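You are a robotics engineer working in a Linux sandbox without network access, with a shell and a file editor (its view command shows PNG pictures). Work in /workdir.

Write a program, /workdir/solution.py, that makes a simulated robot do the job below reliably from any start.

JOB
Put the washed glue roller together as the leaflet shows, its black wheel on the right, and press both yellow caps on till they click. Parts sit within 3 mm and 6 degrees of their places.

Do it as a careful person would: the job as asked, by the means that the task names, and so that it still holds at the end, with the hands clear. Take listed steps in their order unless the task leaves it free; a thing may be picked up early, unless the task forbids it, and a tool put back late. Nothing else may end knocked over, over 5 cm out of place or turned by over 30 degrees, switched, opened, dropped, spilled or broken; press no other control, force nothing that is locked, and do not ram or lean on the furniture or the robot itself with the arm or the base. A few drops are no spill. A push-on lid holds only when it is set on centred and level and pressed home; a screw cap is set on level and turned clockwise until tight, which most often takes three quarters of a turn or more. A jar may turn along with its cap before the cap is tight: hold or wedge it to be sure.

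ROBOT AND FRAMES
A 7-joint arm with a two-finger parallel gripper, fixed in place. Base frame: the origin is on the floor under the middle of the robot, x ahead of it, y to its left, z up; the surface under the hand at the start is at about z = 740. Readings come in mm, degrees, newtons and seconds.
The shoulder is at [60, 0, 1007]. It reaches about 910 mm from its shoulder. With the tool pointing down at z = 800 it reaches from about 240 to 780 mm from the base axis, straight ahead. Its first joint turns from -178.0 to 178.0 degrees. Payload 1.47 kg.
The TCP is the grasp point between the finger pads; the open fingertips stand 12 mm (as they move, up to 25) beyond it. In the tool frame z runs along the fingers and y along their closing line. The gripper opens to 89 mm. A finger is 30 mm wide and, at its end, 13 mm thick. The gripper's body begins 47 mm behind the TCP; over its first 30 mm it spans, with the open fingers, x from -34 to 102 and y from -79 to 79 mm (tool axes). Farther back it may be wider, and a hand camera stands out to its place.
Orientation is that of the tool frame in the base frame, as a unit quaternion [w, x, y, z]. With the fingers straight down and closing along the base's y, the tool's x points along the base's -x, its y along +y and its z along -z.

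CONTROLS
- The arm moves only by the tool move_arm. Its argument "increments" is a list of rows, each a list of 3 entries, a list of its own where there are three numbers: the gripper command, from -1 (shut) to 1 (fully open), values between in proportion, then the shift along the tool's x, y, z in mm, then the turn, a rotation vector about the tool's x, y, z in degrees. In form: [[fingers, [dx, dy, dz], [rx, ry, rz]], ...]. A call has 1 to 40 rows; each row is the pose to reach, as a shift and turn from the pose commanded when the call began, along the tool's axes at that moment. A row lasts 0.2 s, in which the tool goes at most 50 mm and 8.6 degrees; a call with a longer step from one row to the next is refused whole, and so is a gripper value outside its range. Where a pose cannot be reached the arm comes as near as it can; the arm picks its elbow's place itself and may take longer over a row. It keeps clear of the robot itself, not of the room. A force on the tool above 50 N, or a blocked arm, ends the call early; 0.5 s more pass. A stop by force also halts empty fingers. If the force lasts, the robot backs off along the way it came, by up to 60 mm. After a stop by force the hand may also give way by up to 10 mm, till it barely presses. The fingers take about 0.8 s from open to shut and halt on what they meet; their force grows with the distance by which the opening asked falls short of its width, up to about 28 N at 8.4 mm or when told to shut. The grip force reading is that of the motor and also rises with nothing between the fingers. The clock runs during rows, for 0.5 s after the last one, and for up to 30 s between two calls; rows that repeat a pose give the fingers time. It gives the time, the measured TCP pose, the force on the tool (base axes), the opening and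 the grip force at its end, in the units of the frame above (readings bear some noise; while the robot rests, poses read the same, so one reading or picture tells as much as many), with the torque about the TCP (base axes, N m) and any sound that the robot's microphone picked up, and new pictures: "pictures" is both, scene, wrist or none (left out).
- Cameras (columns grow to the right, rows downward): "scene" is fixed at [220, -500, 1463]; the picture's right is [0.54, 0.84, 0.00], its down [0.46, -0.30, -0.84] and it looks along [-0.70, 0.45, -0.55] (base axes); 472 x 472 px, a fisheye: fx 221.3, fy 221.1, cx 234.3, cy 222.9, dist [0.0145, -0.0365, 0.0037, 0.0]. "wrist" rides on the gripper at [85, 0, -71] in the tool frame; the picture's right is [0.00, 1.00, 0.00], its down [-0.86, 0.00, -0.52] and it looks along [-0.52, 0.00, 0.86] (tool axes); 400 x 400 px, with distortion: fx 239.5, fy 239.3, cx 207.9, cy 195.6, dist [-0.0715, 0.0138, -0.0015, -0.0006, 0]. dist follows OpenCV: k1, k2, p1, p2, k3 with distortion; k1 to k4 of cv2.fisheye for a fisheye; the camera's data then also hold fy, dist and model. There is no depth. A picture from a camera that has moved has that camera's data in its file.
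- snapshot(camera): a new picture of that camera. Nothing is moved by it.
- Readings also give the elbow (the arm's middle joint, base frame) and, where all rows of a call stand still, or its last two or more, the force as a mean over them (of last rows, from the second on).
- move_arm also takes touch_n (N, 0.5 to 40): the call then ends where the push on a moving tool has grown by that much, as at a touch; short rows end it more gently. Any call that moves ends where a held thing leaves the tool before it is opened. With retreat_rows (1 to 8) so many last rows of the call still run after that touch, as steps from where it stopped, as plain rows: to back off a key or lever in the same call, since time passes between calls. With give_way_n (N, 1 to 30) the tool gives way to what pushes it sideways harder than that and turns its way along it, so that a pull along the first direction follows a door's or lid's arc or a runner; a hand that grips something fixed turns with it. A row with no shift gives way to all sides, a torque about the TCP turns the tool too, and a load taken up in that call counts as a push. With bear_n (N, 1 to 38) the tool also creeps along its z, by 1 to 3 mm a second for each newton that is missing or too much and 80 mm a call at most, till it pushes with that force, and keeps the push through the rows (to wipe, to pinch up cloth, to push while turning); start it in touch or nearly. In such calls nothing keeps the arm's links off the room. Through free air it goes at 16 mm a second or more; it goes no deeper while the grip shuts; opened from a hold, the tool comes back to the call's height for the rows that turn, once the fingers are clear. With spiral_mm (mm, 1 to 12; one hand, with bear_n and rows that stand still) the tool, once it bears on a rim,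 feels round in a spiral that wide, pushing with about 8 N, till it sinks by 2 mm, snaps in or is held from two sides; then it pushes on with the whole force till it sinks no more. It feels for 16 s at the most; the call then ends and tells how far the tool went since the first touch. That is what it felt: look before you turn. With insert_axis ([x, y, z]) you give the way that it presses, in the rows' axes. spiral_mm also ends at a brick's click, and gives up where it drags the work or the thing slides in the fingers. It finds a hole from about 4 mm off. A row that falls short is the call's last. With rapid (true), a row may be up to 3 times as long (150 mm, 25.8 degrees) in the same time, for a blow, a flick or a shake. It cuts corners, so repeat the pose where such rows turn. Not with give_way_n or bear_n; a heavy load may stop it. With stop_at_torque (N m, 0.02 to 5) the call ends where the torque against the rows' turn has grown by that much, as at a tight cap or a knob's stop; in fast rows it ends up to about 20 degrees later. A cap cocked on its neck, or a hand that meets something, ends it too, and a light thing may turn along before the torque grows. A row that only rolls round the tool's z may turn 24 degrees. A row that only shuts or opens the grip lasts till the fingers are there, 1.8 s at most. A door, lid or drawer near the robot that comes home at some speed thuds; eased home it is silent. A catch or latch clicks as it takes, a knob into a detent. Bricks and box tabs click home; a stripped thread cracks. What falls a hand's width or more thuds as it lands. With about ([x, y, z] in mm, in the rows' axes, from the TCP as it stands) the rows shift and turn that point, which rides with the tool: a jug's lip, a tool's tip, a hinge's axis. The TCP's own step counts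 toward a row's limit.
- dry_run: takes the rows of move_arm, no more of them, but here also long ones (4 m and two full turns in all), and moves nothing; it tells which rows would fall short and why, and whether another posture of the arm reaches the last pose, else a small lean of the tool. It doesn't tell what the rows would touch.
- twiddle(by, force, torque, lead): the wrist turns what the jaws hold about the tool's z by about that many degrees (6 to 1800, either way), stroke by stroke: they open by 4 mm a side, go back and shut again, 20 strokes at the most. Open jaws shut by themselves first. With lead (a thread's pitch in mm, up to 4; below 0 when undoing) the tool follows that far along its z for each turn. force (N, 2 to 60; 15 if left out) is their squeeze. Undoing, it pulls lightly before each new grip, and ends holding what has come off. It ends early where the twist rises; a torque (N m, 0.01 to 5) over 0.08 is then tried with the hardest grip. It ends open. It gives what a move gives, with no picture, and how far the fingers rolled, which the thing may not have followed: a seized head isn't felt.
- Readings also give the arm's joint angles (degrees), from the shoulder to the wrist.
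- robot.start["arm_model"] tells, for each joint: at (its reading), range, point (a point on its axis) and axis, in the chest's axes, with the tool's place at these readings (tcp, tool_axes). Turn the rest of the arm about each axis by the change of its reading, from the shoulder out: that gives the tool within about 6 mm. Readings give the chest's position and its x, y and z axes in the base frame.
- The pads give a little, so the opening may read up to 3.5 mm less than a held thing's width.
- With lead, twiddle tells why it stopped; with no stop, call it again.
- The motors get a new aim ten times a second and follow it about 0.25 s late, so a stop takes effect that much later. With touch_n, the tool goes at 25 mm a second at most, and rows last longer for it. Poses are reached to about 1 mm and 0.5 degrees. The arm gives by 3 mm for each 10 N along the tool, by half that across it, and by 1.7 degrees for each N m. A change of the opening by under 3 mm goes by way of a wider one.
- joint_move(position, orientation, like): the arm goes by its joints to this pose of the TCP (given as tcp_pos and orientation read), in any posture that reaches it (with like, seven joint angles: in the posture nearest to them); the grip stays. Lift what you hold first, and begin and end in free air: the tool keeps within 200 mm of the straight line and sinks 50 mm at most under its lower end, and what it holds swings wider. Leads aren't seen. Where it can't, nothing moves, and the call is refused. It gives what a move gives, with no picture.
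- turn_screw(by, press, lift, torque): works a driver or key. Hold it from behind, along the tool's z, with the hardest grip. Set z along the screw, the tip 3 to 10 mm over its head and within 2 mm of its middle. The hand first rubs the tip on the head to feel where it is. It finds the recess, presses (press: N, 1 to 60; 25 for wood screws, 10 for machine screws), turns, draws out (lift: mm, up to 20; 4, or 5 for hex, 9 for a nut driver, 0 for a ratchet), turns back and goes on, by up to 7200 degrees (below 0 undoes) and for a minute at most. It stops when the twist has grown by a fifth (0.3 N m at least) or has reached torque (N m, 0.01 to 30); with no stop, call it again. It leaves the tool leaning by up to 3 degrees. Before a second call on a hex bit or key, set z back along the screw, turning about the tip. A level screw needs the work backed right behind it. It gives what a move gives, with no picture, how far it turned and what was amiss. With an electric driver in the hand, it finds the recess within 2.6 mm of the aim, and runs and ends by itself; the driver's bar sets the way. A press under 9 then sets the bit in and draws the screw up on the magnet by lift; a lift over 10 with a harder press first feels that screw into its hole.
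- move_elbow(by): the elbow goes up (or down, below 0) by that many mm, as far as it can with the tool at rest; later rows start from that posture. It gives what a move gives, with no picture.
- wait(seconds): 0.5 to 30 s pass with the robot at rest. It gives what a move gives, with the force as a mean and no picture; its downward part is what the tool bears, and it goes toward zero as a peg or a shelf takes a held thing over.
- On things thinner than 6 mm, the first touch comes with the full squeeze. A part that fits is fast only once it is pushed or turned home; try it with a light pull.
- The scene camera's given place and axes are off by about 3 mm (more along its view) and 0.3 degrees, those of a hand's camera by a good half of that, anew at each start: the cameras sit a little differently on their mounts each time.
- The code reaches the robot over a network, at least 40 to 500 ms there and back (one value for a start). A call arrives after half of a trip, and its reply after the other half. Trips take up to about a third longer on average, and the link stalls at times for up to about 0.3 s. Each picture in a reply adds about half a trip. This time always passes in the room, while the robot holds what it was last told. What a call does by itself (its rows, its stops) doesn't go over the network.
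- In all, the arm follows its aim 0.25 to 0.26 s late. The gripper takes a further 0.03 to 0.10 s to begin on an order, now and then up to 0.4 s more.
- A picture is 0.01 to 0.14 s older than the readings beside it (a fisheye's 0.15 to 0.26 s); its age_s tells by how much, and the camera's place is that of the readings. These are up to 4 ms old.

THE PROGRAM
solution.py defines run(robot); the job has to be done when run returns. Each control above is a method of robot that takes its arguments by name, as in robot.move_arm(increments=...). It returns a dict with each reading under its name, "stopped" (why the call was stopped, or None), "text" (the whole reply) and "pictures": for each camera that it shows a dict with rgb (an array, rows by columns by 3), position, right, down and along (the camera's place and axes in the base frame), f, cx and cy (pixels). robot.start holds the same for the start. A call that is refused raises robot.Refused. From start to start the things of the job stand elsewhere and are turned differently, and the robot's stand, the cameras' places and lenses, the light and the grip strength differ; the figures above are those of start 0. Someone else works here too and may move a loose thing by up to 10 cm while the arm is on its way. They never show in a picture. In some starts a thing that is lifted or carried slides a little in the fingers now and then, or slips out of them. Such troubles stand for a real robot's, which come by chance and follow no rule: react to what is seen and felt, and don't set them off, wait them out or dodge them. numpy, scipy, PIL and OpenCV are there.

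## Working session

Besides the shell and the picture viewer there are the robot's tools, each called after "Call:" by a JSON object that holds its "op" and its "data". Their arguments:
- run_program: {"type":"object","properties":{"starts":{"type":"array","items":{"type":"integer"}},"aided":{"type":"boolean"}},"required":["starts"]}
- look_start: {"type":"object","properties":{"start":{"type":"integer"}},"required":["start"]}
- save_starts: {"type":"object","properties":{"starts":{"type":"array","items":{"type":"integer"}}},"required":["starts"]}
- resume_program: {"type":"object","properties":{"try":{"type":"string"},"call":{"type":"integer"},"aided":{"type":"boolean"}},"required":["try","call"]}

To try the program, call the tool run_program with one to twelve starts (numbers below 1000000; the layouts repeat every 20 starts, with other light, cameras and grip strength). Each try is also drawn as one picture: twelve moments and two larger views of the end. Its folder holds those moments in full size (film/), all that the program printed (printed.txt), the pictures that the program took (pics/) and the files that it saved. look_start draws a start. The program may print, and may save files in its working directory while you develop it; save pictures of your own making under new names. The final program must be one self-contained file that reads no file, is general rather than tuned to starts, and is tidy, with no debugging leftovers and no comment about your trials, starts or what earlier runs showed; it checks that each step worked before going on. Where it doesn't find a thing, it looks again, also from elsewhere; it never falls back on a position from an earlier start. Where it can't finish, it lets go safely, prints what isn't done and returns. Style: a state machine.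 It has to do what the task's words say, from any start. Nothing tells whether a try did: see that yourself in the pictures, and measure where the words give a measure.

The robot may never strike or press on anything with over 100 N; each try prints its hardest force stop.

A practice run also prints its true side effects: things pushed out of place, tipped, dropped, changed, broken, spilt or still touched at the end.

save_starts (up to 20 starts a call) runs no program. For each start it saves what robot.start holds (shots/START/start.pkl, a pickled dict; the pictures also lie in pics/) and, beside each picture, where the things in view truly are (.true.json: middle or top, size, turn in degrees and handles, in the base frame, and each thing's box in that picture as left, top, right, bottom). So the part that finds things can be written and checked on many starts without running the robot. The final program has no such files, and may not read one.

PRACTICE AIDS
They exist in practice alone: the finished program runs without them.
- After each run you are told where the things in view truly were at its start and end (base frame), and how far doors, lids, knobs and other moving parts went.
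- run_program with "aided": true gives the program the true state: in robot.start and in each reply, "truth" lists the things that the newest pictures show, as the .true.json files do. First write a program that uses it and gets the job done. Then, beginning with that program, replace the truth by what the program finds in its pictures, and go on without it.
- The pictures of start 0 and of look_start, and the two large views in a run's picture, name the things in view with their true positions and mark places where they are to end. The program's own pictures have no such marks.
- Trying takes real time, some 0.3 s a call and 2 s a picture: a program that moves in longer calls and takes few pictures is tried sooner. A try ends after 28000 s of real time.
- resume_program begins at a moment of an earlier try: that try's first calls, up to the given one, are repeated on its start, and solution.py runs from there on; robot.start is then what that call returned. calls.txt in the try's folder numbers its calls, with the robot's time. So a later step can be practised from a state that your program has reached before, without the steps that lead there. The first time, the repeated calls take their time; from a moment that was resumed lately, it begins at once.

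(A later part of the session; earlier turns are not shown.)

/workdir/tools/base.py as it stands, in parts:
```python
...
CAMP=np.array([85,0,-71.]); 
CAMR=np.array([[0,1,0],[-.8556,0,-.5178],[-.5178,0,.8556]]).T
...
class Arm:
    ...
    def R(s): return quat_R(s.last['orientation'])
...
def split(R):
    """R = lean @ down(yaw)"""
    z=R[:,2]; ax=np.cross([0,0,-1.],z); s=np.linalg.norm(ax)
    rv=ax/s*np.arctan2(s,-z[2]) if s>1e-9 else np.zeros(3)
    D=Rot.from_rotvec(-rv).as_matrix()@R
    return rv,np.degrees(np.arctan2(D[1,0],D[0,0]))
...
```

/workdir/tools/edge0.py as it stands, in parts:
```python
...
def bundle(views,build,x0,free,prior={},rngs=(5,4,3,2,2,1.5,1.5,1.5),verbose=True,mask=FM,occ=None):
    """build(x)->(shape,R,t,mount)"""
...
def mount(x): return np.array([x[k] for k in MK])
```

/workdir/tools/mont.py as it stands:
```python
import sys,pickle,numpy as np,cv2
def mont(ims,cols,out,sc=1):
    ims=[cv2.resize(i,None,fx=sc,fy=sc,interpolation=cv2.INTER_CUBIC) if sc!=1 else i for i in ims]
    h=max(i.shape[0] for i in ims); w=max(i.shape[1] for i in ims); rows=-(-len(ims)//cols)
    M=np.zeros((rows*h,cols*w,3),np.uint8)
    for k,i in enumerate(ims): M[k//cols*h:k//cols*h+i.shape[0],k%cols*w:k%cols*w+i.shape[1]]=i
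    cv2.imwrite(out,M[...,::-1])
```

Call:
{"op": "run_program", "data": {"starts": [5]}}

```text
start 5: the program ran to its end; ended at 106 s after 122 calls; force stops 0; side effects: none; picture: runs/005_start5/film.png
truly, at the start (base frame, mm): roller frame middle [389.0, -26.0, 793.0], turned -97.0 degrees; glue trough middle [336.0, 273.0, 754.0], turned 69.0 degrees; glue wiper middle [498.0, -240.0, 774.0], turned -90.0 degrees; brass roller middle [344.0, -249.0, 778.0], turned -90.0 degrees; rubber roller middle [424.0, -240.0, 774.0], turned -90.0 degrees; feed shelf middle [507.0, 288.0, 745.0], turned -85.0 degrees; bearing cap middle [439.0, 217.0, 750.0], turned -69.0 degrees; bearing cap middle [467.0, 143.0, 750.0], turned -132.0 degrees; roller leaflet middle [686.0, 55.0, 873.0], turned -93.0 degrees
truly, at the end (base frame, mm): roller frame middle [389.0, -26.0, 793.0], turned -97.0 degrees; glue trough middle [336.0, 273.0, 754.0], turned 69.0 degrees; glue wiper middle [498.0, -240.0, 774.0], turned -90.0 degrees; brass roller middle [344.0, -249.0, 778.0], turned -90.0 degrees; rubber roller middle [424.0, -240.0, 774.0], turned -90.0 degrees; feed shelf middle [507.0, 288.0, 745.0], turned -85.0 degrees; bearing cap middle [439.0, 217.0, 750.0], turned -69.0 degrees; bearing cap middle [467.0, 143.0, 750.0], turned -132.0 degrees; roller leaflet middle [686.0, 55.0, 873.0], turned -93.0 degrees
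n row 7': "the force on the tool changed by as much as was asked; the commanded pose now lies on the row's line, as far along as the tool got"}
wait 56.7 [359.3, 150.7, 765.3] [-0.4, -0.2, -0.2] [-0.03, 0.0, 0.0] 19.8 0.1 None {'mean force': [0.11, 0.03, 0.13]}
up10 57.8 [359.2, 150.3, 776.4] [0.6, -0.4, 0.1] [0.0, 0.02, 0.01] 19.8 0.0 None {"joints allow a turn about the tool's z of": [240.0, -110.0]}
g -0.8 59.5 [358.3, 151.8, 788.4] [0.9, 0.6, 0.1] [0.02, -0.01, -0.02] 8.0 0.0 None {'mean force': [-0.31, 0.16, -0.12], "joints allow a turn about the tool's z of": [280.0, -110.0]}
STOP stopped in row 6: the force on the tool changed by as much as was asked; the commanded pose now lies on the row's line, as far along as the tool got
touch 62.2 [358.6, 150.1, 764.9] [-0.3, -0.9, 0.2] [0.0, 0.02, -0.02] 8.0 0.1 stopped in row 6: the force on the tool changed by as much as was asked; the commanded pose now lies on the row's line, as far along as the tool got {"joints allow a turn about the tool's z of": [230.0, -110.0], 'stopped in row 6': "the force on the tool changed by as much as was asked; the commanded pose now lies on the row's line, as far along as the tool got"}
wait 63.8 [358.6, 150.1, 764.9] [-0.5, -0.1, 1.2] [-0.01, -0.01, -0.02] 8.0 0.0 None {'mean force': [-0.07, -0.01, 0.25]}
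up10 64.9 [359.8, 150.4, 775.3] [-0.2, 0.2, -0.2] [0.02, -0.01, 0.04] 8.0 0.0 None {"joints allow a turn about the tool's z of": [240.0, -110.0]}
g -1 66.5 [361.4, 150.6, 790.1] [-0.4, -0.3, -0.4] [0.0, -0.01, -0.02] 0.2 17.1 None {'mean force': [-0.05, 0.24, 0.26], "joints allow a turn about the tool's z of": [280.0, -110.0]}
STOP stopped in row 7: the force on the tool changed by as much as was asked; the commanded pose now lies on the row's line, as far along as the tool got
touch 69.3 [360.9, 150.2, 764.6] [0.0, -0.7, 0.6] [0.02, 0.04, -0.02] 0.2 17.1 stopped in row 7: the force on the tool changed by as much as was asked; the commanded pose now lies on the row's line, as far along as the tool got {"joints allow a turn about the tool's z of": [230.0, -110.0], 'stopped in row 7': "the force on the tool changed by as much as was asked; the commanded pose now lies on the row's line, as far along as the tool got"}
wait 70.9 [360.9, 150.2, 764.6] [-0.7, 0.1, 0.5] [0.01, -0.01, 0.01] 0.2 17.2 None {'mean force': [0.02, 0.06, 0.4]}
up10 72.0 [360.6, 149.3, 774.3] [0.9, 0.1, 0.7] [0.03, -0.04, -0.03] 0.2 17.3 None {"joints allow a turn about the tool's z of": [240.0, -110.0]}
```

```bash
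cd /workdir; cat runs/005_start5/printed.txt | grep -v '^STOP' | sed -e 's/stopped in row.*//' -e 's/"joints.*//' | cut -c1-170 | head -42; cat > tools/micro.py <<'E'
exec(open('tools/fitframe.py').read().split('x=dict(X')[0])
from base import view,quat_R,CAMP,CAMR
x,_=pickle.load(open('out/framefit2.pkl','rb'));m=mount(pickle.load(open('out/framefit.pkl','rb')))
L=pickle.load(open('runs/005_start5/log.pkl','rb'))
mont([l['pic']['rgb'] for l in L if l['tag'][0]=='g']+[L[-1]['pic']['rgb']],3,'out/a.png',1.3)
FM=np.zeros((400,400),np.uint8);FM[195:,150:270]=1;FM[260:]=1
c0_=None
for l in L:
    if 'cmd' not in l: continue
    v=V(l['pic']);v.set(m);v.R0,v.p0=v.R,v.p
    y=bundle([v],build,x,MK,rngs=(4,3,2,2,1.5,1.5),verbose=False,mask=FM); v.set(mount(y))
    Rc=v.R@rot(m[3:]).T;pc=v.p-Rc@m[:3];Rt=Rc@CAMR.T;pt=pc-Rt@[85.3,0,-70.8]
    cp,cR=l['cmd']
    if c0_ is None: c0_=cp
    g=V(l['pic']);Rg=g.R0@CAMR.T;pg=g.p0-Rg@[85.3,0,-70.8]
    rv=lambda R:Rot.from_matrix(R@cR.T).as_rotvec(degrees=True)
    print(cp-c0_,'true-cmd',pt-cp,rv(Rt),'tcp',l['read']['tcp_pos']-cp,'cam',pg-cp,rv(Rg))
E
python3 tools/micro.py
```

```text
g 1 12.5 [357.9, 148.1, 791.7] [-0.2, 0.7, -0.9] [-0.02, 0.01, 0.02] 88.7 0.1 None {'mean force': [0.45, 0.27, -0.37], 
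touch 17.8 [359.2, 151.1, 752.3] [-0.1, 0.0, 0.4] [0.01, -0.02, 0.0] 88.7 0.1 
t: 17.8
tcp_pos: [359.2, 151.1, 752.3]
orientation: [0.0, 0.707, 0.707, 0.0]
wrist_force: [-0.1, 0.0, 0.4]
wrist_torque: [0.01, -0.02, 0.0]
gripper_width: 88.7
grasp_force: 0.1
joint angles: [-0.4, 4.2, 26.0, 156.6, -5.6, 19.6, -59.2]
elbow: [127.2, 23.8, 1297.1]
joints allow a turn about the tool's z of: [240.0, -120.0]
chest position: [0.8, -0.6, 1006.2]
chest axes: [[1.0, 0.0, 0.0], [0.0, 1.0, 0.0], [0.0, 0.0, 1.0]]

wait 19.4 [359.0, 151.1, 752.3] [-0.3, 0.1, -0.8] [0.01, 0.02, -0.02] 88.7 0.0 None {'mean force': [-0.03, 0.04, 0.26]}
up10 20.5 [358.2, 150.2, 761.6] [-0.1, 0.8, -0.6] [0.0, 0.02, 0.0] 88.7 0.0 None {
g 0.6 22.2 [359.9, 149.3, 791.3] [0.0, 0.4, 0.3] [-0.01, -0.01, -0.03] 70.7 0.0 None {'mean force': [0.01, 0.17, 0.26], 
touch 26.0 [360.9, 148.5, 757.8] [0.0, 0.2, 0.6] [-0.01, 0.02, -0.02] 70.7 0.0 
wait 27.5 [361.0, 148.6, 757.8] [0.7, -0.6, -0.1] [0.0, -0.02, 0.01] 70.7 0.1 None {'mean force': [0.29, 0.01, 0.03]}
up10 28.6 [361.2, 151.2, 767.5] [-0.3, -0.3, 0.2] [-0.02, 0.02, 0.03] 70.7 0.1 None {
g 0.3 30.3 [359.6, 151.3, 791.4] [0.5, 0.2, 0.3] [0.01, -0.01, -0.01] 58.0 0.1 None {'mean force': [0.03, -0.11, 0.15], 
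touch 33.6 [360.3, 148.6, 760.9] [0.3, 1.3, -0.3] [0.01, 0.04, -0.02] 58.0 0.4 
wait 35.2 [360.3, 148.5, 760.9] [0.0, -0.2, -0.7] [0.03, 0.0, 0.0] 58.0 0.1 None {'mean force': [0.27, -0.01, 0.06]}
up10 36.2 [360.1, 148.5, 770.7] [-0.2, -0.6, -0.1] [-0.02, 0.0, 0.02] 58.0 0.1 None {
g 0 37.9 [360.0, 151.3, 790.1] [-0.1, 0.3, 0.6] [0.01, -0.01, 0.01] 44.0 0.0 None {'mean force': [-0.08, -0.19, 0.13], 
touch 40.9 [360.2, 148.1, 763.8] [-0.1, 0.0, 0.3] [0.01, 0.0, 0.01] 44.0 0.1 
wait 42.5 [360.1, 149.9, 764.1] [0.2, -0.1, 0.0] [0.0, 0.03, -0.01] 44.0 0.0 None {'mean force': [-0.05, -0.07, 0.39]}
up10 43.5 [360.1, 149.1, 774.7] [0.5, -0.1, -0.4] [0.01, -0.01, -0.02] 44.0 0.1 None {
g -0.3 45.2 [360.0, 151.7, 789.8] [0.2, 0.8, 0.5] [-0.06, 0.0, 0.03] 30.8 0.1 None {'mean force': [-0.19, -0.05, 0.18], 
touch 47.9 [359.8, 150.8, 765.9] [0.0, 0.9, 1.3] [0.03, 0.03, 0.06] 30.8 0.0 
wait 49.5 [359.7, 150.8, 765.9] [0.0, 0.3, -0.4] [-0.01, 0.02, -0.01] 30.8 0.0 None {'mean force': [0.24, -0.03, 0.19]}
up10 50.6 [360.2, 150.4, 774.1] [0.6, 0.0, 0.2] [0.0, 0.02, -0.01] 30.8 0.0 None {
g -0.55 52.3 [359.1, 151.1, 790.2] [0.8, 0.0, -0.4] [-0.03, -0.01, 0.0] 19.8 0.1 None {'mean force': [-0.28, 0.25, 0.54], 
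touch 55.1 [359.5, 150.7, 765.3] [-0.3, -0.4, 0.9] [0.0, 0.02, -0.03] 19.8 0.0 
wait 56.7 [359.3, 150.7, 765.3] [-0.4, -0.2, -0.2] [-0.03, 0.0, 0.0] 19.8 0.1 None {'mean force': [0.11, 0.03, 0.13]}
up10 57.8 [359.2, 150.3, 776.4] [0.6, -0.4, 0.1] [0.0, 0.02, 0.01] 19.8 0.0 None {
g -0.8 59.5 [358.3, 151.8, 788.4] [0.9, 0.6, 0.1] [0.02, -0.01, -0.02] 8.0 0.0 None {'mean force': [-0.31, 0.16, -0.12], 
touch 62.2 [358.6, 150.1, 764.9] [-0.3, -0.9, 0.2] [0.0, 0.02, -0.02] 8.0 0.1 
wait 63.8 [358.6, 150.1, 764.9] [-0.5, -0.1, 1.2] [-0.01, -0.01, -0.02] 8.0 0.0 None {'mean force': [-0.07, -0.01, 0.25]}
up10 64.9 [359.8, 150.4, 775.3] [-0.2, 0.2, -0.2] [0.02, -0.01, 0.04] 8.0 0.0 None {
g -1 66.5 [361.4, 150.6, 790.1] [-0.4, -0.3, -0.4] [0.0, -0.01, -0.02] 0.2 17.1 None {'mean force': [-0.05, 0.24, 0.26], 
[0. 0. 0.] true-cmd [-1.51  1.72 -0.45] [-0.08  0.29  0.31] tcp [-1.32  1.63 -0.5 ] cam [-2.55  1.77 -1.62] [-0.04  0.14  0.23]
[0.3 0.  0. ] true-cmd [-1.78  1.7  -0.51] [-0.07  0.3   0.32] tcp [-1.62  1.63 -0.5 ] cam [-2.84  1.77 -1.62] [-0.04  0.14  0.23]
[0.6 0.  0. ] true-cmd [0.28 1.16 0.27] [-0.16  0.54  0.32] tcp [-0.82  0.03  0.3 ] cam [-0.01  1.14 -0.36] [-0.08  0.2   0.17]
[1.2 0.  0. ] true-cmd [1.25 1.36 0.12] [-0.14  0.73  0.34] tcp [1.18 0.43 0.7 ] cam [0.79 1.08 0.1 ] [-0.18  0.21  0.32]
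[0.9 0.  0. ] true-cmd [ 0.61  1.41 -0.64] [-0.15  0.47  0.37] tcp [-1.82 -0.07 -0.9 ] cam [ 0.22  0.87 -0.62] [-0.1   0.19  0.31]
[0. 0. 0.] true-cmd [-0.32  0.08  1.14] [0.22 0.17 0.35] tcp [-0.12  0.43  0.6 ] cam [-0.02 -0.46  0.43] [-0.06  0.22  0.25]
[0.  0.3 0. ] true-cmd [0.14 1.9  1.04] [-0.11  0.36  0.37] tcp [-0.12  1.73  1.4 ] cam [-0.31  1.67  0.99] [-0.11  0.23  0.33]
[0.  0.6 0. ] true-cmd [ 0.03  1.68 -0.1 ] [-0.16  0.35  0.36] tcp [0.88 1.63 0.9 ] cam [-0.57  1.77  0.1 ] [-0.04  0.27  0.25]
[0.  1.2 0. ] true-cmd [0.05 1.11 0.08] [-0.17  0.32  0.37] tcp [0.88 1.03 1.  ] cam [-0.55  1.17  0.2 ] [-0.04  0.25  0.25]
[0.  0.9 0. ] true-cmd [1.12 1.26 0.03] [-0.06  0.34  0.36] tcp [ 1.78  0.23 -0.4 ] cam [ 0.82  0.88 -0.19] [-0.11  0.3   0.27]
[0. 0. 0.] true-cmd [1.32 0.11 1.03] [0.24 0.34 0.28] tcp [ 0.18 -0.37  1.7 ] cam [ 1.77 -0.09  0.95] [-0.08  0.21  0.3 ]
[0. 0. 0.] true-cmd [1.24 0.9  0.08] [0.01 0.35 0.15] tcp [ 2.08  1.23 -0.5 ] cam [ 0.54 -0.12 -0.62] [-0.11  0.19  0.06]
[0. 0. 0.] true-cmd [1.47 0.96 1.07] [-0.01  0.36 -0.06] tcp [0.48 0.63 0.5 ] cam [1.45 0.21 0.16] [-0.16  0.19 -0.07]
[0. 0. 0.] true-cmd [0.51 1.16 0.05] [-0.15  0.41  0.15] tcp [0.68 0.23 0.  ] cam [ 0.48  0.93 -0.77] [-0.07  0.19  0.02]
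[0. 0. 0.] true-cmd [0.18 1.96 0.1 ] [-0.06  0.35  0.34] tcp [-0.02  1.03  0.7 ] cam [ 0.57  1.6  -0.24] [-0.08  0.25  0.34]
[ 0.  0. -5.] true-cmd [0.49 2.02 0.84] [-0.08  0.41  0.37] tcp [-1.12  0.43  1.3 ] cam [-0.3   2.18  0.89] [-0.03  0.27  0.23]
[  0.   0. -10.] true-cmd [1.72 1.86 0.93] [0.02 0.43 0.36] tcp [2.78 2.43 1.  ] cam [1.94 0.73 0.55] [-0.07  0.25  0.24]
[  0.   0. -20.] true-cmd [1.72 1.2  0.94] [1.01 0.18 0.44] tcp [2.48 1.63 0.6 ] cam [1.84 3.28 1.27] [-0.03  0.19  0.26]
[  0.   0. -10.] true-cmd [1.73 2.16 0.11] [-0.09  0.45  0.36] tcp [ 0.78  1.53 -0.6 ] cam [2.02 1.9  0.15] [-0.08  0.22  0.34]
[0. 0. 0.] true-cmd [1.4  2.51 1.26] [-0.17  0.48  0.37] tcp [0.48 1.23 1.5 ] cam [ 1.22  2.13 -0.06] [-0.07  0.27  0.25]
[40.  0. 40.] true-cmd [-0.74  1.5  -0.03] [-0.09  0.57  0.38] tcp [-1.12  0.93  0.3 ] cam [-2.61  1.26  0.64] [-0.13  0.27  0.23]
[0. 0. 0.] true-cmd [-1.5   0.98 -0.31] [0.26 0.27 0.31] tcp [-1.82 -0.27 -0.5 ] cam [-1.1   0.36  0.21] [-0.13  0.19  0.23]
[-40.   0.  40.] true-cmd [-1.17  3.13 -0.18] [0.   0.17 0.35] tcp [-1.22  3.63  0.3 ] cam [-1.16  2.29 -0.11] [-0.11  0.2   0.2 ]
[0. 0. 0.] true-cmd [-2.4   1.28  1.15] [-0.3  -0.15  0.43] tcp [-0.32  0.93  0.6 ] cam [-2.45  1.45  0.14] [-0.05  0.4   0.24]
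[ 0. 40. 40.] true-cmd [-0.35 -0.34 -0.4 ] [-0.12  0.03  0.03] tcp [-1.22 -0.97  0.4 ] cam [ 0.26 -1.25 -0.17] [-0.12 -0.2  -0.05]
[0. 0. 0.] true-cmd [-0.16 -0.94  2.83] [-0.08  0.39  0.08] tcp [ 0.18 -1.17  3.6 ] cam [-0.21 -0.97  2.96] [-0.02  0.21  0.04]
```

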